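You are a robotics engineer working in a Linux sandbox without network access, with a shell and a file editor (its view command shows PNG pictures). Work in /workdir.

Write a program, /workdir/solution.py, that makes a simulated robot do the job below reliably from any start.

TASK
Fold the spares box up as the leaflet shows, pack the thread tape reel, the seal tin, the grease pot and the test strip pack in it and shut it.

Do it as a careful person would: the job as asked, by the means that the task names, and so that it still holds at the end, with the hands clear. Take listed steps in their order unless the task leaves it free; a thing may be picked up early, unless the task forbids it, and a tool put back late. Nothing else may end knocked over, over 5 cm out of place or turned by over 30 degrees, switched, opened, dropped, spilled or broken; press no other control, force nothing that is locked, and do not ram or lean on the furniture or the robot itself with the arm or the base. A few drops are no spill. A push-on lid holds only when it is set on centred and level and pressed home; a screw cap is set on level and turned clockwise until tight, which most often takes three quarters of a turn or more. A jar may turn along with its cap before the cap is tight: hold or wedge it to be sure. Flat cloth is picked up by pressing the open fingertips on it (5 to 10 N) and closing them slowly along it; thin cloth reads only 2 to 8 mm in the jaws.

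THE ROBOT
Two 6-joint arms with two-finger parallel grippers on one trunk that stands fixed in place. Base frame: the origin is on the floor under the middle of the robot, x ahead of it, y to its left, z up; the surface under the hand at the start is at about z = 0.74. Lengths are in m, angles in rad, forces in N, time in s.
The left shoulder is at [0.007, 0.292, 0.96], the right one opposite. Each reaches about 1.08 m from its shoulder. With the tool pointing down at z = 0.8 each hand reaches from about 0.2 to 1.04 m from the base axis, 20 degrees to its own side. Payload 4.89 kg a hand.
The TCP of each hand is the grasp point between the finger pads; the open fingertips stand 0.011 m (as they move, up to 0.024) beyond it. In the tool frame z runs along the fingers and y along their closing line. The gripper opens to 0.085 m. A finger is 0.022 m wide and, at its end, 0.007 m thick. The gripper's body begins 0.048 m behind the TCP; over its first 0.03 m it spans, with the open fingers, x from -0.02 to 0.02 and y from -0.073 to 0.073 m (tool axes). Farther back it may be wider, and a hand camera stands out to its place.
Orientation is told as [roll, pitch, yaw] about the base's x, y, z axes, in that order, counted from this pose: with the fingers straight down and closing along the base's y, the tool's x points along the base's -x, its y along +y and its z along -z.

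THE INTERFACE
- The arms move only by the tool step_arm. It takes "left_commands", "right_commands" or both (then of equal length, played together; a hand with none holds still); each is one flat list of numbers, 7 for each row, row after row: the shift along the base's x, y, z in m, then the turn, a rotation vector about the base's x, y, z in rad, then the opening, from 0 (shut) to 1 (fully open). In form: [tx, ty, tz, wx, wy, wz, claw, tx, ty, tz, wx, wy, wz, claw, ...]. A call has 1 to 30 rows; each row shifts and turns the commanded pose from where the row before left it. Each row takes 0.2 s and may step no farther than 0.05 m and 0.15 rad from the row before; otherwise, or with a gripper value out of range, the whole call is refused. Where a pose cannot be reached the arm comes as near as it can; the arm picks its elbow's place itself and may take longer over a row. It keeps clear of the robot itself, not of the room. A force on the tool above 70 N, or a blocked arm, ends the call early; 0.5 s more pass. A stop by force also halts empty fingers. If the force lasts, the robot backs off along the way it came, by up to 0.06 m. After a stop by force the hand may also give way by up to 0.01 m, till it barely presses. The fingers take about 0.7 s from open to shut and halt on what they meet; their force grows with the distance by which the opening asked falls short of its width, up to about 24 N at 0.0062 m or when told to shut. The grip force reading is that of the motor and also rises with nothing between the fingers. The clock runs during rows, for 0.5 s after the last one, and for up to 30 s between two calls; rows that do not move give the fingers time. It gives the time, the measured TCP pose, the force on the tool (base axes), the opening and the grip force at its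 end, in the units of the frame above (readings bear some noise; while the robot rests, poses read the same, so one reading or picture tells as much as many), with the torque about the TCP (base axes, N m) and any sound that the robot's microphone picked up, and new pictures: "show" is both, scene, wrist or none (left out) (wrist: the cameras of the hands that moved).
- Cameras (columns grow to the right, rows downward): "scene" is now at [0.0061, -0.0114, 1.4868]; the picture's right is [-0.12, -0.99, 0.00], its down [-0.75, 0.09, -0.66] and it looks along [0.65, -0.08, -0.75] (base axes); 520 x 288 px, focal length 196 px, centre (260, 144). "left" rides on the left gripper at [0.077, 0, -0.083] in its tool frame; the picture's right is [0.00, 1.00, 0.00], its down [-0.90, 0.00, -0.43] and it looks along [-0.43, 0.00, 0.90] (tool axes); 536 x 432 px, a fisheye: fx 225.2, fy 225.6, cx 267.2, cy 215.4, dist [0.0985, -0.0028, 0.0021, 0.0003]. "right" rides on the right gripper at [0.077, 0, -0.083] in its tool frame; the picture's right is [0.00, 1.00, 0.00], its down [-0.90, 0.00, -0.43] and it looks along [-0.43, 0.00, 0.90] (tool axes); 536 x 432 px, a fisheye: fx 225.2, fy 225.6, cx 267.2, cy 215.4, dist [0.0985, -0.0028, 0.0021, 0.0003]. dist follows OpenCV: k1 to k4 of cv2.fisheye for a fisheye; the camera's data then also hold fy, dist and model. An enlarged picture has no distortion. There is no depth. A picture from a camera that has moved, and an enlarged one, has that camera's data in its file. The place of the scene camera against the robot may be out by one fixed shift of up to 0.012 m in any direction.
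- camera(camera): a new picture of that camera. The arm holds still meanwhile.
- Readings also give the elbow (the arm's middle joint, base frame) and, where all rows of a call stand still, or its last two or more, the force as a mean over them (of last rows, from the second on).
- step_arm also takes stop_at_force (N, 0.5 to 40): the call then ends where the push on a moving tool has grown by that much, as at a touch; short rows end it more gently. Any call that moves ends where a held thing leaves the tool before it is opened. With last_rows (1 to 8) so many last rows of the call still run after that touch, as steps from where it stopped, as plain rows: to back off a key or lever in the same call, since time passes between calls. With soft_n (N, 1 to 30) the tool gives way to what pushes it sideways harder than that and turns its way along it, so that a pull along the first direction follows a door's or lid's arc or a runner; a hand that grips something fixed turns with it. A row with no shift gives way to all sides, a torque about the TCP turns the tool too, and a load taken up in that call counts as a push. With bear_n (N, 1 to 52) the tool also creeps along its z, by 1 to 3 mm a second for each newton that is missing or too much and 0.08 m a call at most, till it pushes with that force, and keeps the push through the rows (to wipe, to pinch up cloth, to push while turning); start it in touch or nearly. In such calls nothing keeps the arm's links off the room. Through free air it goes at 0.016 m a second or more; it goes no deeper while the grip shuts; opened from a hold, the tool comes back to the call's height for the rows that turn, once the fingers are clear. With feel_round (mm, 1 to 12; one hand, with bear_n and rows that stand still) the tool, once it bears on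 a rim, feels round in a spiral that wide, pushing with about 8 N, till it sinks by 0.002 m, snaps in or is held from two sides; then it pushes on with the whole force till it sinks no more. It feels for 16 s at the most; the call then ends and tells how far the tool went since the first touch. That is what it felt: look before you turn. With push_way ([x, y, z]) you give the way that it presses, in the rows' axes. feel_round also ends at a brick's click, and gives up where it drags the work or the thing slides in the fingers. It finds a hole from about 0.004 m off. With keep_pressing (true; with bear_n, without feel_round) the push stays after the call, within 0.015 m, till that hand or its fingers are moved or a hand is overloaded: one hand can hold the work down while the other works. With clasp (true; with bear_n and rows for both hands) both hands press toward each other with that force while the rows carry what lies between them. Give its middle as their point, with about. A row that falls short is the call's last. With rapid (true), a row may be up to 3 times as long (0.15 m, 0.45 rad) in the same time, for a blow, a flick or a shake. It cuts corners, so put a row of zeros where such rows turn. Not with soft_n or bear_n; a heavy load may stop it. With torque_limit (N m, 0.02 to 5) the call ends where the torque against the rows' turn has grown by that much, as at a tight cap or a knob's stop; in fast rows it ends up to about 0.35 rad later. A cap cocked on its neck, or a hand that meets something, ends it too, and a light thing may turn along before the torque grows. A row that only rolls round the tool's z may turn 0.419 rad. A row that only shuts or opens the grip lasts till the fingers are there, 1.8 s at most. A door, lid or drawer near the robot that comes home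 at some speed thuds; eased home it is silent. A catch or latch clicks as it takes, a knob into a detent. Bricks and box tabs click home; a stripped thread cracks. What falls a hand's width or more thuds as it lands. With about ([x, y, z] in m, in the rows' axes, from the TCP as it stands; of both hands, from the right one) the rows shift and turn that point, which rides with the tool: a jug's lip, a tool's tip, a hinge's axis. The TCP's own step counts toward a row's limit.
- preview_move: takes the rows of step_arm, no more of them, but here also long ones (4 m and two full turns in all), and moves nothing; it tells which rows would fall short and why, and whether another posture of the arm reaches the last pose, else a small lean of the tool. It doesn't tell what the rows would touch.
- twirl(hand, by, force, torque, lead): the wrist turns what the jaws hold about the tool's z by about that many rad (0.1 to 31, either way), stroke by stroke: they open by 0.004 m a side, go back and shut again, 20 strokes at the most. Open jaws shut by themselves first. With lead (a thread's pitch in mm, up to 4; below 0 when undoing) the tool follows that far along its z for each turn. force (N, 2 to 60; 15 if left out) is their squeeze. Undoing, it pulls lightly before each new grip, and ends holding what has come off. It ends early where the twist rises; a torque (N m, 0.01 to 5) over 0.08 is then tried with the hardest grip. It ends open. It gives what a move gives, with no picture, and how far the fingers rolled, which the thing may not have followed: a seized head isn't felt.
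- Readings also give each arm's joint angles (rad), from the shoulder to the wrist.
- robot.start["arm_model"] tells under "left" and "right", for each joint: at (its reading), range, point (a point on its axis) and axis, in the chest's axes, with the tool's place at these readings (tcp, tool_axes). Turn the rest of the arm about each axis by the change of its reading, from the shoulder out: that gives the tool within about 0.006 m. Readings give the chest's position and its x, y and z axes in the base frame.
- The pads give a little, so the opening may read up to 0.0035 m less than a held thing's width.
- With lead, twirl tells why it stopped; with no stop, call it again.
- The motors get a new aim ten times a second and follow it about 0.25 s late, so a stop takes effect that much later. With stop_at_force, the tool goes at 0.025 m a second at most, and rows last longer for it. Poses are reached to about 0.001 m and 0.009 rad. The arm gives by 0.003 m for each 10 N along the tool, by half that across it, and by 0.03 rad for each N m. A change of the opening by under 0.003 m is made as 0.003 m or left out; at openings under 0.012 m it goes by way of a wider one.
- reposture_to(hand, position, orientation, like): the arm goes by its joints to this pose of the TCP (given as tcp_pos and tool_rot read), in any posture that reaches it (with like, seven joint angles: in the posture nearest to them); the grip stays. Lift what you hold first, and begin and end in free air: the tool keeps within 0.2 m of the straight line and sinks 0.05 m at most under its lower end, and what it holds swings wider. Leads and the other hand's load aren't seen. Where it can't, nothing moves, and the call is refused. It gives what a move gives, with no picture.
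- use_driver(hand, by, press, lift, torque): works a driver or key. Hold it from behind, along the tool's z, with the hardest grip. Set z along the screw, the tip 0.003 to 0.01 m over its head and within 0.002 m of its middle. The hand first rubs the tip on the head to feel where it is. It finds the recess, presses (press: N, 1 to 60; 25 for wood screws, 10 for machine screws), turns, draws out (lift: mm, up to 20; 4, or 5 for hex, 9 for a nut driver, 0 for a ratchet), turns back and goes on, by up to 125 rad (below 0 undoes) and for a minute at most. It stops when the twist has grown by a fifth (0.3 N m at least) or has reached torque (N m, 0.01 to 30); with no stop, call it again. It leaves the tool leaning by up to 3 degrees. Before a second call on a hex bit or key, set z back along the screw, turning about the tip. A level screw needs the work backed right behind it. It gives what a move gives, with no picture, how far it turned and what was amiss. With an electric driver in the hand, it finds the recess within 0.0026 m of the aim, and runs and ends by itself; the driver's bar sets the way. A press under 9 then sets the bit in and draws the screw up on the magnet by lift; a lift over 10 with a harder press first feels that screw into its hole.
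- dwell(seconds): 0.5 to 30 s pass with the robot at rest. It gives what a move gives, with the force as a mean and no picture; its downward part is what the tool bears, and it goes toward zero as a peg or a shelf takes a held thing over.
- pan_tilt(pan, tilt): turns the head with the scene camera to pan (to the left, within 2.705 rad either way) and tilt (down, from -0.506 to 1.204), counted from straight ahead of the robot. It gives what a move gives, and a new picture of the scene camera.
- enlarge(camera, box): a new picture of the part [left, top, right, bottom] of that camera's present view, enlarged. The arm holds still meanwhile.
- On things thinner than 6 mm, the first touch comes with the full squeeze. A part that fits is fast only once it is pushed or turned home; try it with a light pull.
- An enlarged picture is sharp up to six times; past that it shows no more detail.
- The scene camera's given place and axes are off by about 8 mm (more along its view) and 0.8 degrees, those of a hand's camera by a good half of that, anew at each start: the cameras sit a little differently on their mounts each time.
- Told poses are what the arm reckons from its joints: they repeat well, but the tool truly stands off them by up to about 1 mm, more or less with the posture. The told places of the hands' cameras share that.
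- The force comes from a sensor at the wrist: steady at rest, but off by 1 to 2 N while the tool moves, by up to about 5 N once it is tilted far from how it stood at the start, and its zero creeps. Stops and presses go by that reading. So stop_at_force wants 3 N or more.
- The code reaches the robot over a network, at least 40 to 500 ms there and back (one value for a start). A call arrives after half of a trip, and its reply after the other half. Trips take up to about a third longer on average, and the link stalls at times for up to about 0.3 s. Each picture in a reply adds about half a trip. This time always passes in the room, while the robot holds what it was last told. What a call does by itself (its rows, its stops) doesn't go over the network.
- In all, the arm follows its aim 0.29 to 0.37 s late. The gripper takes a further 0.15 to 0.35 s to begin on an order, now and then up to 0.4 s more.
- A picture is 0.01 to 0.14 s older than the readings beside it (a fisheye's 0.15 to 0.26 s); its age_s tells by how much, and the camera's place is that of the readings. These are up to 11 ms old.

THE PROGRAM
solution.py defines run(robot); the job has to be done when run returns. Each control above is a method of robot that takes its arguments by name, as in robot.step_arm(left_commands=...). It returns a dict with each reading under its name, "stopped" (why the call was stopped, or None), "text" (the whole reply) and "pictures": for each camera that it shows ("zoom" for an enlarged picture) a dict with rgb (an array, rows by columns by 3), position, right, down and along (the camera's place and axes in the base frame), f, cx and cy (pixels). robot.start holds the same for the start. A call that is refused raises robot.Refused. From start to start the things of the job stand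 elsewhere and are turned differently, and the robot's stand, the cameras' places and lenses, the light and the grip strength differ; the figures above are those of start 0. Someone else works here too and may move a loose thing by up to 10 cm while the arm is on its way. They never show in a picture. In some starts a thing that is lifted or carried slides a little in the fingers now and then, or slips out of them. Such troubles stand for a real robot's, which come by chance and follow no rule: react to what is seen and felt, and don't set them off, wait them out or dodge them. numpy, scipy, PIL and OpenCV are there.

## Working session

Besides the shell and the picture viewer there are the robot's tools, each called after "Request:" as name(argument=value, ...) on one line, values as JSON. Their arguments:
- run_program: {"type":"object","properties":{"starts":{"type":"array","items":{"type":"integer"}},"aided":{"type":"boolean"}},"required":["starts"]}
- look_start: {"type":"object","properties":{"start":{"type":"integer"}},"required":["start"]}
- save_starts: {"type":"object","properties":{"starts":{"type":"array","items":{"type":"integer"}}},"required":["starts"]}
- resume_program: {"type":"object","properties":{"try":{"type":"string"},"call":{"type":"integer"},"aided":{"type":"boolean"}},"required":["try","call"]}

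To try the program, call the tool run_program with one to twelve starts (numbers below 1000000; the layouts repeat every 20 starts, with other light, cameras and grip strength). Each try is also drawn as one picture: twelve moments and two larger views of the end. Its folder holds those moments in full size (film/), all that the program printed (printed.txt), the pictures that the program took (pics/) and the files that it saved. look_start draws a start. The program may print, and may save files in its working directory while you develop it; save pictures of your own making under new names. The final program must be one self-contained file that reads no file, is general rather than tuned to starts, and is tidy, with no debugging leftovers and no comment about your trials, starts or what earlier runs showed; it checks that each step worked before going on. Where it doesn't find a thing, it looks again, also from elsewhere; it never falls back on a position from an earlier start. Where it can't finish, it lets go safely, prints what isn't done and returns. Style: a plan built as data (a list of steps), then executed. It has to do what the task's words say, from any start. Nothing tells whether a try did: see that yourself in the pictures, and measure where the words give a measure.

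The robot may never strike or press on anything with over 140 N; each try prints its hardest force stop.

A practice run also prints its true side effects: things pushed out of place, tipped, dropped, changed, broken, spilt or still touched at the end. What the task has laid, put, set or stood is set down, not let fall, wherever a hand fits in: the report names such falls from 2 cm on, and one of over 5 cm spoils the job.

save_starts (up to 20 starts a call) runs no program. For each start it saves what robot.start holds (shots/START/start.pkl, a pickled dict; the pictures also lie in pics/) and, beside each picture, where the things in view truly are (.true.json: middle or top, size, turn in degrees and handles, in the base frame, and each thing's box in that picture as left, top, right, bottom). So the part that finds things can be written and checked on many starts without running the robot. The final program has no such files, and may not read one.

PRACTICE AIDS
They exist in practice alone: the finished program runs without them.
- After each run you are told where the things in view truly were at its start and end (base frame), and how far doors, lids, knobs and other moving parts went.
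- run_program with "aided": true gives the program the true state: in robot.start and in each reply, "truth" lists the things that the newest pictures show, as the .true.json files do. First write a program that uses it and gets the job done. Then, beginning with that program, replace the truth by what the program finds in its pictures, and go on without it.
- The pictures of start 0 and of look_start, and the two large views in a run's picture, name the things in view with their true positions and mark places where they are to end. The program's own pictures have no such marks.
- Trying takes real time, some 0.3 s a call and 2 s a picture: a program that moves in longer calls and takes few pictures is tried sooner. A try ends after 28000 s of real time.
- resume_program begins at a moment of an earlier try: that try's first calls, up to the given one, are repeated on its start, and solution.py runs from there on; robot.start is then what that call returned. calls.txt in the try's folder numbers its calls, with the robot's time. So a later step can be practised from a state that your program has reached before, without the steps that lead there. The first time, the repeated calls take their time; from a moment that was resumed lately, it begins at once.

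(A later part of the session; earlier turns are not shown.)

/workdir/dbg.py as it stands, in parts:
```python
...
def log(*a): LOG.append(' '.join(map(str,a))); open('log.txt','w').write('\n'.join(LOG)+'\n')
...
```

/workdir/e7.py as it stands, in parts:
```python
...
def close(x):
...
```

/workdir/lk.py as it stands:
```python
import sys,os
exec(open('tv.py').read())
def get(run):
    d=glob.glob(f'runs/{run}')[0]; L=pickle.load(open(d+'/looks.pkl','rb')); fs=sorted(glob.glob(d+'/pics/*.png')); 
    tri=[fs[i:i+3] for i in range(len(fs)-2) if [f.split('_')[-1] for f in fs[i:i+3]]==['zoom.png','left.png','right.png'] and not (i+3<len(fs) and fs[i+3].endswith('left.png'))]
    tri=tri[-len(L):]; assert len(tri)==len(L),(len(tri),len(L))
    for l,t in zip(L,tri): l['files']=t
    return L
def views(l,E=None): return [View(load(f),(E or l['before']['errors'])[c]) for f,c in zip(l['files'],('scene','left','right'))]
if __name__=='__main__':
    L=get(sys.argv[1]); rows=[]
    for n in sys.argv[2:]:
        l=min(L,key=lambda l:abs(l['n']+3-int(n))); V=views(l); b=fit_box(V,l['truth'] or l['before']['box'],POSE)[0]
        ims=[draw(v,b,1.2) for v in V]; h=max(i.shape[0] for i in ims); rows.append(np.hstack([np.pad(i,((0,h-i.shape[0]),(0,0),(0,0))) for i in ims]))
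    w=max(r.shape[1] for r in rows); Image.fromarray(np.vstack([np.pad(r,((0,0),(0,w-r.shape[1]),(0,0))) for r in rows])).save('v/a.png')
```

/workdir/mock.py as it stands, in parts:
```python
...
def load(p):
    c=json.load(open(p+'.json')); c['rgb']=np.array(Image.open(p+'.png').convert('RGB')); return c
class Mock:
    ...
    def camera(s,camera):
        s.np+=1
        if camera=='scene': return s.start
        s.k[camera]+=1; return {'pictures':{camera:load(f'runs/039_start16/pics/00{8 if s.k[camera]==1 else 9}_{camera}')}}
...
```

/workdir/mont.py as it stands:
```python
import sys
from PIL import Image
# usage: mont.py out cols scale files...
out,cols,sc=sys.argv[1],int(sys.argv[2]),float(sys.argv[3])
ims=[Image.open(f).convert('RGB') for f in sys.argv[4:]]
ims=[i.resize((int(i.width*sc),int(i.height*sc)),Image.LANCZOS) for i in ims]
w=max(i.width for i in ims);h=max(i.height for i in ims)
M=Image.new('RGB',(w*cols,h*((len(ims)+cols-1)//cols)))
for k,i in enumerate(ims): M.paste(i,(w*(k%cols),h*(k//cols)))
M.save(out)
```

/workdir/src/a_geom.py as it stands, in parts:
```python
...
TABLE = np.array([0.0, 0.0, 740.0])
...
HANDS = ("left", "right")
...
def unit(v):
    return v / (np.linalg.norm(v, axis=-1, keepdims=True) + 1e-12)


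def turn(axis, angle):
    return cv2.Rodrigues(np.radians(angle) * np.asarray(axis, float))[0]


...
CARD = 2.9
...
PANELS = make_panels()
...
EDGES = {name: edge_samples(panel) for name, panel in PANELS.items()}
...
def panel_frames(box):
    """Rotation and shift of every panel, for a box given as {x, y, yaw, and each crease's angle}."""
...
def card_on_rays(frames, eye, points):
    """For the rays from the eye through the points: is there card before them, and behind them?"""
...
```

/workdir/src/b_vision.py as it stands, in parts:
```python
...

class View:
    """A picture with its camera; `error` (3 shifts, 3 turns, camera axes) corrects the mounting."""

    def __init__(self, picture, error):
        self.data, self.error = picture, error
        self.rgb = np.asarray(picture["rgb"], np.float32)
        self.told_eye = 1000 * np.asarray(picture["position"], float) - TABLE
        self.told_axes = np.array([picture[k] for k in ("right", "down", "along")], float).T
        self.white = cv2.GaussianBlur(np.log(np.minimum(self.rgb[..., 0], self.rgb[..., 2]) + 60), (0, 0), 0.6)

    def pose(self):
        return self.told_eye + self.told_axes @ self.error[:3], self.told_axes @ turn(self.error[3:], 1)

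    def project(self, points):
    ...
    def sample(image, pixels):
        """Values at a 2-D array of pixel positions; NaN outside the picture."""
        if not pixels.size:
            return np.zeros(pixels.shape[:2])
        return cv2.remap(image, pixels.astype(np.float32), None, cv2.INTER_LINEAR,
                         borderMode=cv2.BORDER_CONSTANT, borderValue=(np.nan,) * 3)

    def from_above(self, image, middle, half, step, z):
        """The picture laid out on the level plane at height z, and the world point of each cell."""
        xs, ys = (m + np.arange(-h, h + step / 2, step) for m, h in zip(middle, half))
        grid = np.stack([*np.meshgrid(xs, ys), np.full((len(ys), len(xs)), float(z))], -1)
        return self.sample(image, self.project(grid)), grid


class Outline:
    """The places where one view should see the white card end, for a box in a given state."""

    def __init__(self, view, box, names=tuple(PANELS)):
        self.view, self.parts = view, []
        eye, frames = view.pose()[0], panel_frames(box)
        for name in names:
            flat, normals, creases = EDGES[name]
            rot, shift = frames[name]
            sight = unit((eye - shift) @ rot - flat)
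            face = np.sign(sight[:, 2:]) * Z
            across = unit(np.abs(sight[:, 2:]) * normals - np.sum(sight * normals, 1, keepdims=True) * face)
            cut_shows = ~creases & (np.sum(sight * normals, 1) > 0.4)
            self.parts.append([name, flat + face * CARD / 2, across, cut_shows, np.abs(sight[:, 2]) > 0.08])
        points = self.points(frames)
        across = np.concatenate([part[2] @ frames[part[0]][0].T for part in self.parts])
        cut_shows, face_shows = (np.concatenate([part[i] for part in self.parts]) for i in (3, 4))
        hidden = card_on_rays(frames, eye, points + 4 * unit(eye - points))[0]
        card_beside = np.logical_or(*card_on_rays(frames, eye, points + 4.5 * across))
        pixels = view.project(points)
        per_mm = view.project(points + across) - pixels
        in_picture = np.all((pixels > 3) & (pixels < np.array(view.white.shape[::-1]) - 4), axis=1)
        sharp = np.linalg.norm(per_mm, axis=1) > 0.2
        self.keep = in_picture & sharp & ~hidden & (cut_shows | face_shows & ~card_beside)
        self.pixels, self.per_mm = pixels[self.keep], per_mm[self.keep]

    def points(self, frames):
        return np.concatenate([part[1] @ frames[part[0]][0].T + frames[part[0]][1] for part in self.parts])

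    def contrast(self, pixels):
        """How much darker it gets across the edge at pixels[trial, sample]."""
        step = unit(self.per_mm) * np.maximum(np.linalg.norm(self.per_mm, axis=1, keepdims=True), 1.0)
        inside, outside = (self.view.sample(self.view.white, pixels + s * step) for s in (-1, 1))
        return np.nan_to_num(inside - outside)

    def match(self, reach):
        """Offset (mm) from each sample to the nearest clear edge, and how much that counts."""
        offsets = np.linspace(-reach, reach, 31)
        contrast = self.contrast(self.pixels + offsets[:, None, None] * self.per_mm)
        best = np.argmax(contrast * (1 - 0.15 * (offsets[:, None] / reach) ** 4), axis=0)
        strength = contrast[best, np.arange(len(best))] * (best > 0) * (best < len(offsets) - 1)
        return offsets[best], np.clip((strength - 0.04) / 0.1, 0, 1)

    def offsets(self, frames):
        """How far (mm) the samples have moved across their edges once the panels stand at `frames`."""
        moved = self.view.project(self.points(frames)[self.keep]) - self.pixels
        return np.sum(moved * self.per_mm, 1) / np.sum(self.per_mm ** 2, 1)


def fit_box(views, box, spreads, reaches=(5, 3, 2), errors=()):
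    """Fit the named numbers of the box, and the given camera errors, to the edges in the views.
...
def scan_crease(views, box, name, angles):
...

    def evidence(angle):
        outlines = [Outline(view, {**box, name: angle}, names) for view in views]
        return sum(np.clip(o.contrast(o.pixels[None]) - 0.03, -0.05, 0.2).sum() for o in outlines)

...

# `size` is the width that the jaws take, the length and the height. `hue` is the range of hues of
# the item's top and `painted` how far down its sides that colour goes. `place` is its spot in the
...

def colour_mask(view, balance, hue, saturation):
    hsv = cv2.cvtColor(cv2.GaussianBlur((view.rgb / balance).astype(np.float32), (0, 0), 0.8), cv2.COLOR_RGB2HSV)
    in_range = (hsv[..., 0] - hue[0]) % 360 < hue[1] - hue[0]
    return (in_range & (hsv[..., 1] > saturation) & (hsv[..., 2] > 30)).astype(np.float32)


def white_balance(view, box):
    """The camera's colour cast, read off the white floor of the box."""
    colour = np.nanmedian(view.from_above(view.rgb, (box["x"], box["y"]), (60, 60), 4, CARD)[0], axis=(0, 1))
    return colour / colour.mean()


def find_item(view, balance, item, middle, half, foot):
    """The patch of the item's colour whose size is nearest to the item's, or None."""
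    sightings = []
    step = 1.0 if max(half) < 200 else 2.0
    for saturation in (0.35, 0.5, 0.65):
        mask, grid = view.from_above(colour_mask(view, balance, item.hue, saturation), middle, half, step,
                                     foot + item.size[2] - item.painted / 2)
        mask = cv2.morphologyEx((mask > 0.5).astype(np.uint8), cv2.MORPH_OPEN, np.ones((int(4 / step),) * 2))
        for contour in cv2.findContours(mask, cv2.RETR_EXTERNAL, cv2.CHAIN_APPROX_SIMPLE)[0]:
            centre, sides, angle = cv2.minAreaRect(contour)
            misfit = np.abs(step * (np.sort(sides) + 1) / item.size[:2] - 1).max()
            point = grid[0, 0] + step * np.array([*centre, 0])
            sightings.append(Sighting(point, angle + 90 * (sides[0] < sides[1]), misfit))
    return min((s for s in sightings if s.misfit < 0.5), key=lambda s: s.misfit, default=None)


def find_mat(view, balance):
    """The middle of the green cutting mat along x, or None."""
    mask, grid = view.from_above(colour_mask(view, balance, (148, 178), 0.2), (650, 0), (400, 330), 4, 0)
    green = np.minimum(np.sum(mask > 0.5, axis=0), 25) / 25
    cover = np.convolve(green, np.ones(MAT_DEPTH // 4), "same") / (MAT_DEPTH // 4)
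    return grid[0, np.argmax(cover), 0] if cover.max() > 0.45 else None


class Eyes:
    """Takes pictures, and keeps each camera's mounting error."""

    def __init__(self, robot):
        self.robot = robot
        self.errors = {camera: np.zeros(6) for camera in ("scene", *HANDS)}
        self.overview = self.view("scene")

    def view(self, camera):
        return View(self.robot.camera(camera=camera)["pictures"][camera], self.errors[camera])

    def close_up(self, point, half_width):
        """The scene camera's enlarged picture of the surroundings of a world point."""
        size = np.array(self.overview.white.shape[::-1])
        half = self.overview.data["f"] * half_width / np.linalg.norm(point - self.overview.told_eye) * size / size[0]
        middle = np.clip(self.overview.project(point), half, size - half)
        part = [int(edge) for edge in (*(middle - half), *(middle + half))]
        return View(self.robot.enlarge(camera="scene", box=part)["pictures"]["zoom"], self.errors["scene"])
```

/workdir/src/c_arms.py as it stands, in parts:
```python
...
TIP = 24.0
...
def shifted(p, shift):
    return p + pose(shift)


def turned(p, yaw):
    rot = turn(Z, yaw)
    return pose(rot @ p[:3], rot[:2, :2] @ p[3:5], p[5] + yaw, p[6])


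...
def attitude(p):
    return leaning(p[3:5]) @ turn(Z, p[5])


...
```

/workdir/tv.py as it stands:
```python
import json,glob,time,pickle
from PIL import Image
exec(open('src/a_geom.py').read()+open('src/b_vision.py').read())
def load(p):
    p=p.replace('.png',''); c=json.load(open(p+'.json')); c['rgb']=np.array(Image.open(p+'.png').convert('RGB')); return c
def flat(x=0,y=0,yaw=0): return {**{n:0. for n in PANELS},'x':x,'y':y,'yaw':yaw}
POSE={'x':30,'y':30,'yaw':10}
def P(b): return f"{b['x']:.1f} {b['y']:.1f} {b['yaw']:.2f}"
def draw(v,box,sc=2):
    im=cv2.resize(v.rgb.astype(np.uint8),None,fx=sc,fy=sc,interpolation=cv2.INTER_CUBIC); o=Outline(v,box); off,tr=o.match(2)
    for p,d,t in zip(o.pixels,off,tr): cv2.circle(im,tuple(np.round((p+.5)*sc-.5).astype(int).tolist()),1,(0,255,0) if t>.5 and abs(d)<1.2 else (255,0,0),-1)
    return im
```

```bash
cd /workdir && grep -h '|' runs/041_*/log.txt | sed 's/^ *| [0-9]* //; s/[0-9.]\+/N/g' | sort | uniq -c | sort -rn | head -12; cat clr.py; python3 - <<'EOF'
exec(open('lk.py').read().split("if __name__")[0])
fs=[]
for r,n in (('041_start0',147),('041_start5',135),('041_start14',132),('041_start9',216)):
    fs.append(min(get(r),key=lambda l:abs(l['n']+3-n))['files'][0])
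os.system('python3 mont.py v/a.png 2 1.5 '+' '.join(fs))
EOF
```

```text
     10 left hand out of reach, approached as far as the arm can: row N (row N: the arm would meet the other arm; short by N m and N rad)
      5 right hand out of reach, approached as far as the arm can: row N (row N: the arm would meet the other arm; short by N m and N rad)
      4 the left forearm leant on something, up to N N
      3 stopped in row N (right hand): the held thing left the tool; the commanded pose is now the measured one
      2 stopped in row N (left hand): the force on the tool passed its limit at N N (the readings are from after the stop); the commanded pose is now the measured one
      2 heard: click, click
      1 left hand out of reach, approached as far as the arm can: row N (row N: joint N at its end (N is at the shoulder); short by N m and N rad)
# clearance between two grippers (tip mm, R in box axes, opening mm)
exec(open('/workdir/xlib.py').read()); exec(open('/workdir/p1.py').read())
from scipy.spatial import cKDTree
def cloud(p,R,o=0):
    B=[(-11,11,13+o/2,0,38),(-14,14,28+o/2,38,50),(-17,17,44+o*.3,50,66),(-20,20,63+o*.12,66,100),(-37,37,42,90,160),(-42,42,42,160,260),(55,100,23,95,150),(30,60,15,130,160)]
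    P=np.concatenate([np.stack(np.meshgrid(np.linspace(a,b,9),np.linspace(-y,y,15),-np.linspace(z0,z1,9)),-1).reshape(-1,3) for a,b,y,z0,z1 in B])
    return np.array(p)+P@(R@R0).T
def gap(A,B): return round(float(cKDTree(cloud(*A)).query(cloud(*B))[0].min()))
```

View /workdir/v/a.png

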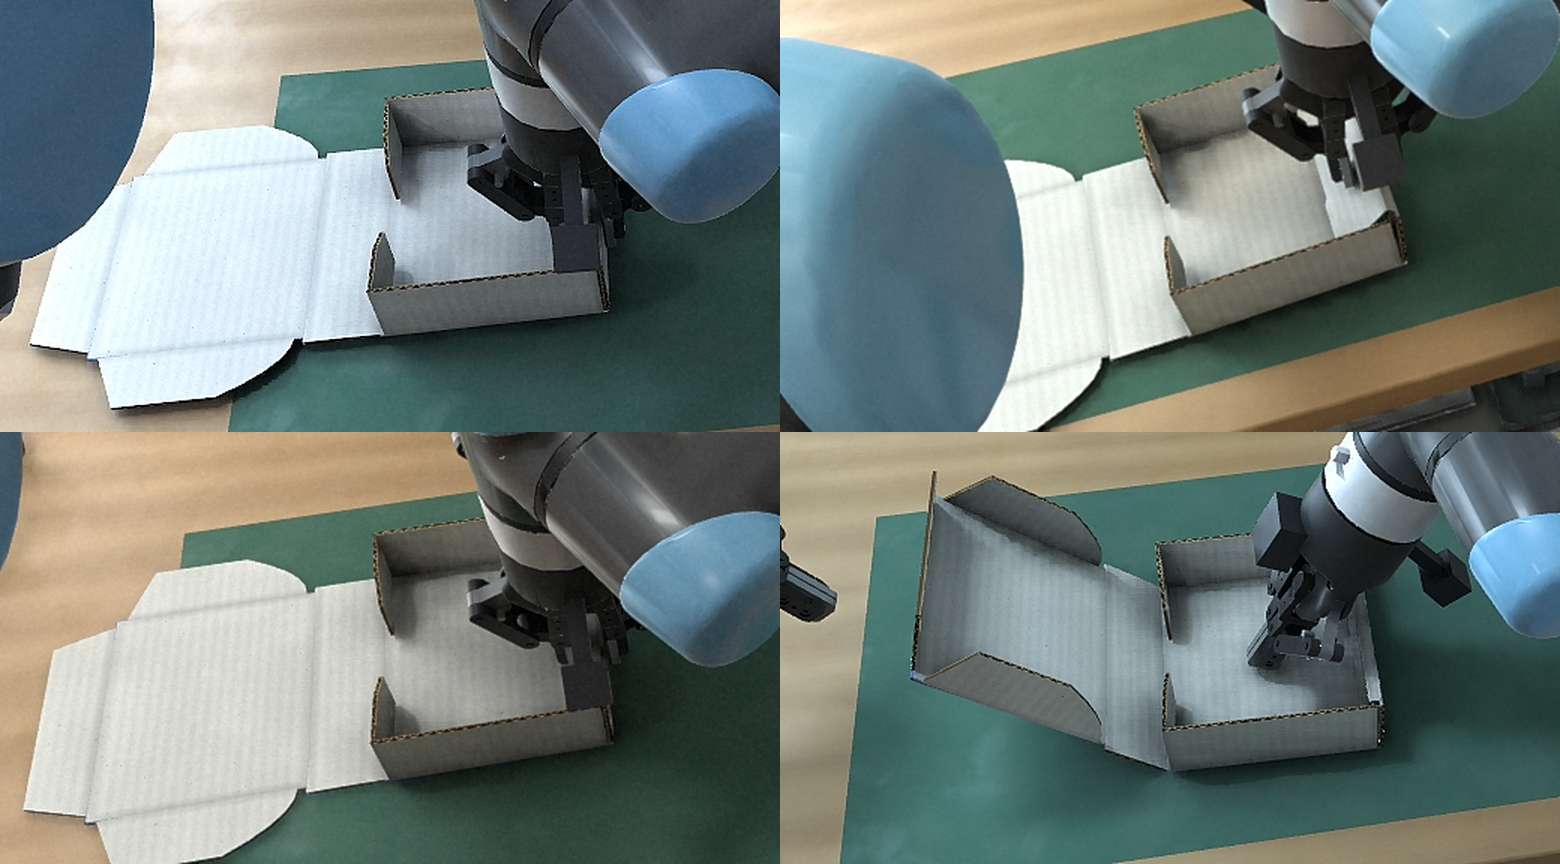

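```bash
cd /workdir
grep -h 'out of reach' runs/041_*/log.txt | sed 's/out of reach, approached as far as the arm can: row [0-9]* //; s/the arm would meet//' | cut -c1-130; python3 - <<'EOF'
import pickle
st=pickle.load(open('shots/9/start.pkl','rb')); print(st['arm_model']['left']); print(st['right_joint angles'],st['chest position'])
for s in (0,5,14): st=pickle.load(open(f'shots/{s}/start.pkl','rb')); print(st['chest position'],st['chest axes'][0])
EOF
```

```text
   | 141 left hand (row 2:  the other arm; short by 0.005 m and 0.0 rad)
   | 143 right hand (row 1:  the other arm; short by 0.021 m and 0.0 rad)
   | 154 left hand (row 2:  the other arm; short by 0.034 m and 0.035 rad)
   | 155 left hand (row 1:  the other arm; short by 0.005 m and 0.0 rad)
   | 127 left hand (row 7:  the other arm; short by 0.005 m and 0.0 rad)
   | 129 right hand (row 1:  the other arm; short by 0.022 m and 0.0 rad)
   | 133 right hand (row 2:  the other arm; short by 0.033 m and 0.017 rad)
   | 138 left hand (row 4:  the other arm; short by 0.016 m and 0.14 rad)
   | 139 left hand (row 1:  the other arm; short by 0.012 m and 0.0 rad)
   | 140 left hand (row 1:  the other arm; short by 0.003 m and 0.0 rad)
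   | 144 left hand (row 12: joint 3 at its end (1 is at the shoulder); short by 0.008 m and 0.0 rad)
   | 131 right hand (row 2:  the other arm; short by 0.02 m and 0.0 rad)
   | 138 left hand (row 2:  the other arm; short by 0.012 m and 0.017 rad)
   | 138 right hand (row 2:  the other arm; short by 0.011 m and 0.017 rad)
   | 142 left hand (row 2:  the other arm; short by 0.036 m and 0.035 rad)
   | 143 left hand (row 1:  the other arm; short by 0.005 m and 0.0 rad)
{'at': [0.62186, 0.31119, 0.0, 1.57202, 1.88321, 1.57115, 0.62204], 'range': [[-2.96706, 2.96706], [-1.65806, 1.95477], [0.0, 0.0], [0.03491, 2.86234], [-1.15192, 4.76475], [-2.96706, 2.96706], [-3.05433, 3.05433]], 'point': [[0.06, 0.42, 0.0], [-0.0204, 0.3078, 0.0], [-0.0204, 0.3078, 0.0], [0.1617, 0.3385, 0.4046], [0.4649, 0.1212, 0.2841], [0.3909, 0.018, 0.2841], [0.4722, -0.0403, 0.1841]], 'axis': [[0.0, 0.0, -1.0], [0.5826, 0.8128, 0.0], [0.0, 0.0, 0.0], [0.5826, 0.8128, 0.0], [-0.5826, -0.8128, 0.0], [0.8128, -0.5826, 0.0], [-0.0002, -0.0003, 1.0]], 'slides': [False, False, False, False, False, False, False], 'tcp': [0.4722, -0.0402, 0.0421], 'tool_axes': [[-1.0, -0.0001, -0.0002], [-0.0001, 1.0, 0.0003], [0.0002, 0.0003, -1.0]]}
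[-0.367, -0.463, 0.0, 2.107, 1.646, 1.571, -0.368] [0.0, 0.0002, 0.9599]
[0.0001, 0.0, 0.9599] [1.0, 0.0004, 0.0]
[0.0001, -0.0, 0.96] [1.0, 0.0004, 0.0]
[-0.0001, 0.0001, 0.9598] [1.0, 0.0, 0.0]
```

```bash
cd /workdir && cat > arm.py <<'EOF'
import glob,pickle,json,time,sys
exec(''.join(open(f).read() for f in sorted(glob.glob('src/*.py'))))
from scipy.spatial import cKDTree
ST=pickle.load(open('shots/9/start.pkl','rb')); AM=ST['arm_model']; IDX=[0,1,3,4,5,6]
def fk(h,q):
    m=AM[h]; R=np.eye(3); t=np.zeros(3); P=[];A=[]
    for k,i in enumerate(IDX):
        p=np.array(m['point'][i])*1000+[0,0,220]; a=np.array(m['axis'][i]); P.append(R@p+t); A.append(R@a)
        r=turn(a,np.degrees(q[k]-m['at'][i])); t=t+R@(p-r@p); R=R@r
    return R@(np.array(m['tcp'])*1000+[0,0,220])+t,R,np.array(P),np.array(A)
Q={h:np.array(AM[h]['at'])[IDX] for h in HANDS}
def ik(h,p,fresh=False):
    q=Q[h].copy(); Rt=attitude(p); T=p[:3]+TIP*Rt[:,2]
    if fresh: q=np.array(AM[h]['at'])[IDX]; q[5]+=np.radians(p[5])*AM[h]['axis'][6][2]
    for _ in range(40):
        x,R,P,A=fk(h,q); e=np.r_[(T-x)/300,cv2.Rodrigues(Rt@R.T)[0][:,0]]
        if np.abs(e).max()<1e-3: break
        J=np.vstack([np.cross(A,x-P).T/300,A.T]); d=np.linalg.solve(J.T@J+1e-4*np.eye(6),J.T@e); q+=d*min(1,.3/np.abs(d).max())
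    Q[h]=q; lim=np.array(AM[h]['range'])[IDX]; m=np.minimum(q-lim[:,0],lim[:,1]-q)
    return q,P,A,(-1 if np.abs(e).max()>2e-3 else m.min(),int(m.argmin()))
def body(h,p,fresh=False):
    q,P,A,m=ik(h,p,fresh); up=attitude(p)[:,2]; w3=P[5]+100*up; f=unit(w3-P[4]); n=unit(P[4]-P[3])
    C={'upper':(P[1],P[2]+131*n,56),'elbow':(P[2]-40*n,P[2]+140*n,58),'fore':(P[2],P[3],40),'w1':(P[3]-25*n,P[4],42),'w2':(P[4]-30*f,w3,44),'w3':(w3+30*up,w3-130*up,42)}
    S={k:(np.linspace(a,b,max(3,int(np.linalg.norm(b-a)/12))),r) for k,(a,b,r) in C.items()}; o=p[6]
    B={'finger':[(-11,11,13+o/2,0,38),(-14,14,28+o/2,38,50),(-17,17,44+o*.3,50,66),(-20,20,63+o*.12,66,100)],'palm':[(-37,37,38,90,160)],'block':[(-60,-35,20,110,150)],'cam':[(55,100,23,95,150)]}
    for k,bs in B.items(): S[k]=(p[:3]+np.concatenate([np.stack(np.meshgrid(-np.linspace(a,b,4),np.linspace(-y,y,7),np.linspace(z0,z1,4)),-1).reshape(-1,3) for a,b,y,z0,z1 in bs])@attitude(p).T,0)
    return S,m
def gap(l,r,fresh=False):
    (A,ml),(B,mr)=body('left',l,fresh),body('right',r,fresh); T={k:cKDTree(v[0]) for k,v in A.items()}
    g=[(round(T[a].query(B[b][0])[0].min()-A[a][1]-B[b][1]),a,b) for a in A for b in B]
    arm=[x for x in g if A[x[1]][1] or B[x[2]][1]]
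    return min(arm),min(x for x in g if x not in arm),ml,mr
def W(p,b): return shifted(turned(p,b[2]),(b[0],b[1],0))
EOF
cat > t5.py <<'EOF'
exec(open('arm.py').read())
R=lambda y,z:pose((-29,y,z),(-8,0),0,18); L=lambda z:pose((55,-67,z),(10,0),-170)
for n,b,l,r in (('0 stuck',(620,94,-1),L(64.5),R(-68.5,15)),('0 next',(620,94,-1),L(60),R(-68.5,15)),('0 R',(620,94,-1),L(85),R(-68,25)),('14',(536,87,0),L(41),R(-68,15)),('14 R',(536,87,0),L(62),R(-68,25)),('5 ok',(670,-4,-1),L(36),R(-68,15)),('5 R',(670,-4,-1),L(76),R(-68,57)),('9 ok',(597,-25,0),L(36),R(-68,15)),('9 ok',(597,-25,0),L(78),R(-68,78))):
    print(n,gap(W(l,b),W(r,b),True)[:2])
EOF
python3 t5.py
```

```text
0 stuck ((-7, 'w2', 'w3'), (12, 'block', 'block'))
0 next ((-9, 'w2', 'w3'), (8, 'block', 'block'))
0 R ((-2, 'w2', 'w3'), (21, 'palm', 'block'))
14 ((-9, 'w2', 'w3'), (4, 'block', 'block'))
14 R ((-6, 'w2', 'w3'), (4, 'block', 'block'))
5 ok ((-8, 'w2', 'w3'), (5, 'block', 'block'))
5 R ((-8, 'w2', 'w3'), (6, 'block', 'block'))
9 ok ((2, 'w2', 'w3'), (5, 'block', 'block'))
9 ok ((-1, 'w2', 'w2'), (3, 'block', 'block'))
```

```bash
cd /workdir && cat > t5.py <<'EOF'
exec(open('arm.py').read())
import itertools
B=[(525,120,5),(525,-30,-5),(690,120,5),(690,-30,-5),(620,120,-5)]
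out=[]
for rx,x,lx,ly,sp in itertools.product((-30,),(55,),(5,12,20),(0,10,20),(-90,-130,-170)):
    G=[gap(W(pose((x,-67,z),(lx,ly),sp),b),W(pose((rx,-68,15),(-8,0),0,18),b),True) for b in B for z in (36,70)]
    out.append((min(g[0] for g in G),min(g[1] for g in G),round(float(min(g[2][0] for g in G)),2),(rx,x,lx,ly,sp)))
for o in sorted(out,key=lambda o:-min(o[0][0],o[1][0]+10))[:14]: print(*o)
EOF
python3 t5.py
```

```text
(49, 'block', 'w3') (29, 'block', 'block') 0.15 (-30, 55, 20, 20, -170)
(33, 'w2', 'w3') (25, 'block', 'block') 0.08 (-30, 55, 20, 10, -170)
(43, 'finger', 'w3') (23, 'finger', 'block') 0.46 (-30, 55, 20, 20, -130)
(33, 'w2', 'w3') (17, 'finger', 'block') 0.09 (-30, 55, 20, 10, -130)
(32, 'block', 'w3') (13, 'block', 'block') 0.19 (-30, 55, 12, 20, -170)
(33, 'w2', 'w2') (12, 'palm', 'block') 0.74 (-30, 55, 12, 20, -130)
(27, 'finger', 'w3') (9, 'finger', 'block') 0.46 (-30, 55, 20, 20, -90)
(26, 'finger', 'w3') (8, 'finger', 'block') 0.09 (-30, 55, 20, 10, -90)
(18, 'block', 'w3') (5, 'block', 'block') 0.22 (-30, 55, 5, 20, -170)
(15, 'w2', 'w3') (8, 'finger', 'block') -1.0 (-30, 55, 20, 0, -90)
(15, 'w2', 'w3') (12, 'finger', 'block') -1.0 (-30, 55, 20, 0, -130)
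(15, 'w2', 'w3') (24, 'block', 'block') -1.0 (-30, 55, 20, 0, -170)
(19, 'block', 'w3') (4, 'block', 'block') 0.91 (-30, 55, 5, 20, -130)
(15, 'finger', 'w3') (3, 'finger', 'block') 0.74 (-30, 55, 12, 20, -90)
```

```bash
cd /workdir && python3 - <<'EOF'
p='src/b_vision.py'; s=open(p).read()
a=s.index('class View:'); b=s.index('    def pose(self):')
s=s[:a]+'''class Camera:
    """What is learnt of a camera: its mounting error (3 shifts, 3 turns) and its colour cast."""

    def __init__(self):
        self.error, self.cast = np.zeros(6), np.ones(3)


class View:
    """A picture with its camera."""

    def __init__(self, picture, camera):
        self.data, self.camera = picture, camera
        self.told_eye = 1000 * np.asarray(picture["position"], float) - TABLE
        self.told_axes = np.array([picture[k] for k in ("right", "down", "along")], float).T
        self.rgb = cv2.GaussianBlur((np.asarray(picture["rgb"]) / camera.cast).astype(np.float32), (0, 0), 0.6)
        red, green, blue = self.rgb.transpose(2, 0, 1)
        self.white = np.log(np.minimum(red, blue) + 60)
        self.tinted = ((red < 0.84 * green) | (blue < 0.7 * red)).astype(np.float32)
        self.black = (green < 0.22 * np.percentile(green, 97)).astype(np.float32)

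'''+s[b:]
s=s.replace('''        return self.told_eye + self.told_axes @ self.error[:3], self.told_axes @ turn(self.error[3:], 1)''','''        error = self.camera.error
        return self.told_eye + self.told_axes @ error[:3], self.told_axes @ turn(error[3:], 1)''')
a=s.index('class Outline:'); b=s.index('    def contrast(self')
s=s[:a]+'''class Outline:
    """The places where one view should see the white card end, for a box in a given state.

    White ends at the table and at the card's dark cut edges; beyond a cut edge it may begin again.
    """

    def __init__(self, view, box, names=tuple(PANELS)):
        self.view = view
        eye, frames = view.pose()[0], panel_frames(box)
        flat, normals, creases = (np.concatenate([EDGES[n][i] for n in names] * 2) for i in range(3))
        self.owners = np.concatenate([[list(PANELS).index(n)] * len(EDGES[n][0]) for n in names] * 2)
        rot, shift = self.carriers(frames)
        near = np.arange(len(flat)) < len(flat) / 2
        sight = unit(np.einsum("nij,ni->nj", rot, eye - shift) - flat)
        on_cut, on_face = np.sum(sight * normals, 1), np.abs(sight[:, 2])
        face, sign = np.sign(sight[:, 2:]) * Z, np.where(near, 1, -1)[:, None]
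        self.flat = flat + sign * face * CARD / 2
        across = sign * np.einsum("nij,nj->ni", rot, unit(on_face[:, None] * normals - on_cut[:, None] * face))
        points = self.points(frames)
        pixels = view.project(points)
        per_mm = view.project(points + across) - pixels
        cut_shows = ~creases & (on_cut > 0.4)
        keep = (near | cut_shows) & (np.linalg.norm(per_mm, axis=1) > 0.2)
        keep &= view.sample(view.black, np.array([pixels - 4 * per_mm, pixels + 4 * per_mm])).min(0) < 0.5
        points, across = points[keep], across[keep]
        hidden = card_on_rays(frames, eye, points + 4 * unit(eye - points))[0]
        card_inside, card_outside = (np.logical_or(*card_on_rays(frames, eye, points + d * across)) for d in (-3, 4.5))
        keep[keep] = ~hidden & card_inside & (cut_shows[keep] | ~card_outside)
        self.flat, self.owners, self.pixels, self.per_mm = self.flat[keep], self.owners[keep], pixels[keep], per_mm[keep]

    def carriers(self, frames):
        return [np.array([frames[name][i] for name in PANELS])[self.owners] for i in range(2)]

    def points(self, frames):
        rot, shift = self.carriers(frames)
        return np.einsum("nij,nj->ni", rot, self.flat) + shift

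    def evidence(self):
        """Points for each edge that is there, less points for those missing or lying on the bare table."""
        contrast = self.contrast(self.pixels + np.array([-0.7, 0, 0.7])[:, None, None] * self.per_mm).max(0)
        tinted = self.view.sample(self.view.tinted, (self.pixels - 3 * self.per_mm)[None])[0] > 0.5
        return np.where(tinted, -1.0, np.clip(contrast / 0.2, 0, 1) - 0.35).sum()

'''+s[b:]
s=s.replace("self.view.project(self.points(frames)[self.keep])","self.view.project(self.points(frames))")
a=s.index("\n    def evidence(angle):"); b=s.index('# `size` is the width')
s=s[:a]+'''    return float(max(angles, key=lambda a: sum(Outline(view, {**box, name: a}, names).evidence() for view in views)))


'''+s[b:]
a=s.index('def colour_mask'); b=s.index('    in_range =')
s=s[:a]+'''def colour_mask(view, hue, saturation):
    hsv = cv2.cvtColor(view.rgb, cv2.COLOR_RGB2HSV)
'''+s[b:]
a=s.index('def white_balance'); b=s.index('def find_item')
s=s[:a]+'''def learn_cast(view, box):
    """Read the camera's colour cast off the white floor of the box."""
    floor = view.from_above(np.float32(view.data["rgb"]), (box["x"], box["y"]), (60, 60), 4, CARD)[0].reshape(-1, 3)
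    floor = floor[floor.min(axis=1) > 90]
    if len(floor) > 50:
        view.camera.cast = np.median(floor / floor.mean(axis=1, keepdims=True), axis=0)


'''+s[b:]
s=s.replace("view, balance, ","view, ").replace("find_mat(view, balance)","find_mat(view)")
s=s.replace('''"""Takes pictures, and keeps each camera's mounting error."""''','''"""Takes pictures with the three cameras."""''').replace('self.errors = {camera: np.zeros(6) for camera in ("scene", *HANDS)}','self.cameras = {name: Camera() for name in ("scene", *HANDS)}').replace('self.errors[','self.cameras[')
open(p,'w').write(s)
s=open('lk.py').read()
s=s.replace("def views(l,E=None): return [View(load(f),(E or l['before']['errors'])[c]) for f,c in zip(l['files'],('scene','left','right'))]","""CAST={}
def cams(l):
    C={c:Camera() for c in ('scene','left','right')}; d=os.path.dirname(l['files'][0])
    for c in C:
        C[c].error=l['before']['errors'][c].copy()
        if 'casts' in l['before']: C[c].cast=l['before']['casts'][c]; continue
        if (d,c) not in CAST:
            f=sorted(glob.glob(d+f"/*{c.replace('scene','zoom')}.png")); f=f[1] if c!='scene' else get(d.split('/')[1])[0]['files'][0]
            learn_cast(View(load(f),C[c]),l['before']['box']); CAST[d,c]=C[c].cast
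        C[c].cast=CAST[d,c]
    return C
def views(l): return [View(load(f),c) for f,c in zip(l['files'],cams(l).values())]""")
open('lk.py','w').write(s)
EOF
cat > ev.py <<'EOF'
exec(open('lk.py').read().split("if __name__")[0])
from collections import defaultdict
from multiprocessing import Pool
NP={'x':8,'y':8,'yaw':3}
def one(r):
    out=[]
    for l in get(r.split('/')[1]):
        if len(l['creases'])!=1 or not l['truth']: continue
        n=l['creases'][0]; V=views(l); b,q=fit_box(V,l['before']['box'],NP,(8,5,3)); A=np.arange(-3,125,3); names=[k for k,p in PANELS.items() if n in (k,p.parent)]
        E=np.array([[Outline(v,{**b,n:a},names).evidence() for a in A] for v in V]); S=E.sum(0); t=l['truth'][n]; close=np.abs(A-t)<=7
        out.append((n,f"{t:.0f}:{A[S.argmax()]-t:+.0f} m{S[close].max()-S[np.abs(A-t)>12].max():.0f} q{q:.1f}" if close.any() else '?'))
    return out
R=defaultdict(list)
for o in Pool(4).map(one,sorted(glob.glob(f'runs/{sys.argv[1]}*'))):
    for n,x in o: R[n].append(x)
for n,x in R.items(): print(n,' | '.join(x))
EOF
nproc; time python3 ev.py 041
```

```text
2
near side 11:-2 m147 q0.5 | 85:-1 m27 q0.5 | 84:-3 m40 q0.5 | 83:-2 m46 q0.6 | 83:-2 m47 q0.4 | 83:-2 m28 q0.5
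far side 82:-1 m84 q0.8 | 82:-1 m82 q0.7 | 81:-0 m78 q0.6 | 81:-0 m99 q0.6 | 82:-1 m95 q0.6
far back ear 93:-3 m24 q0.7 | 93:+0 m26 q0.7 | 94:-0 m26 q0.6 | 92:-2 m36 q0.6 | 93:-0 m26 q0.6
near back ear 93:-3 m26 q0.6 | 93:+0 m22 q0.6 | 93:+0 m16 q0.6 | 93:-0 m25 q0.6 | 93:-0 m24 q0.6
far front ear 81:+0 m14 q0.7 | 82:-1 m26 q0.7 | 79:+2 m23 q0.6 | 80:+1 m24 q0.6 | 80:+1 m21 q0.6
near front ear 80:+1 m9 q0.7 | 80:+1 m9 q0.7 | 79:+2 m19 q0.6 | 81:+0 m23 q0.6 | 80:+1 m21 q0.7
inner wall 73:+2 m53 q0.5 | 75:+3 m56 q0.4 | 2:+1 m79 q0.4 | 5:-2 m68 q0.4 | 5:-2 m63 q0.4 | 73:+5 m62 q0.5 | 74:+1 m71 q0.6
front wall 43:-1 m13 q0.6 | 43:-1 m18 q0.5 | 42:-0 m18 q0.6 | 42:-0 m13 q0.6
near wing 96:+0 m47 q0.5 | 96:-0 m35 q0.5
far wing 94:+2 m42 q0.6 | 94:+2 m27 q0.6
flap 63:-0 m19 q0.4 | 66:-0 m54 q0.4
back wall -0:+18 m-104 q0.3 | -0:+21 m-149 q0.3 | 89:-47 m-120 q0.4
real	0m9.190s
user	0m14.853s
sys	0m0.370s
```

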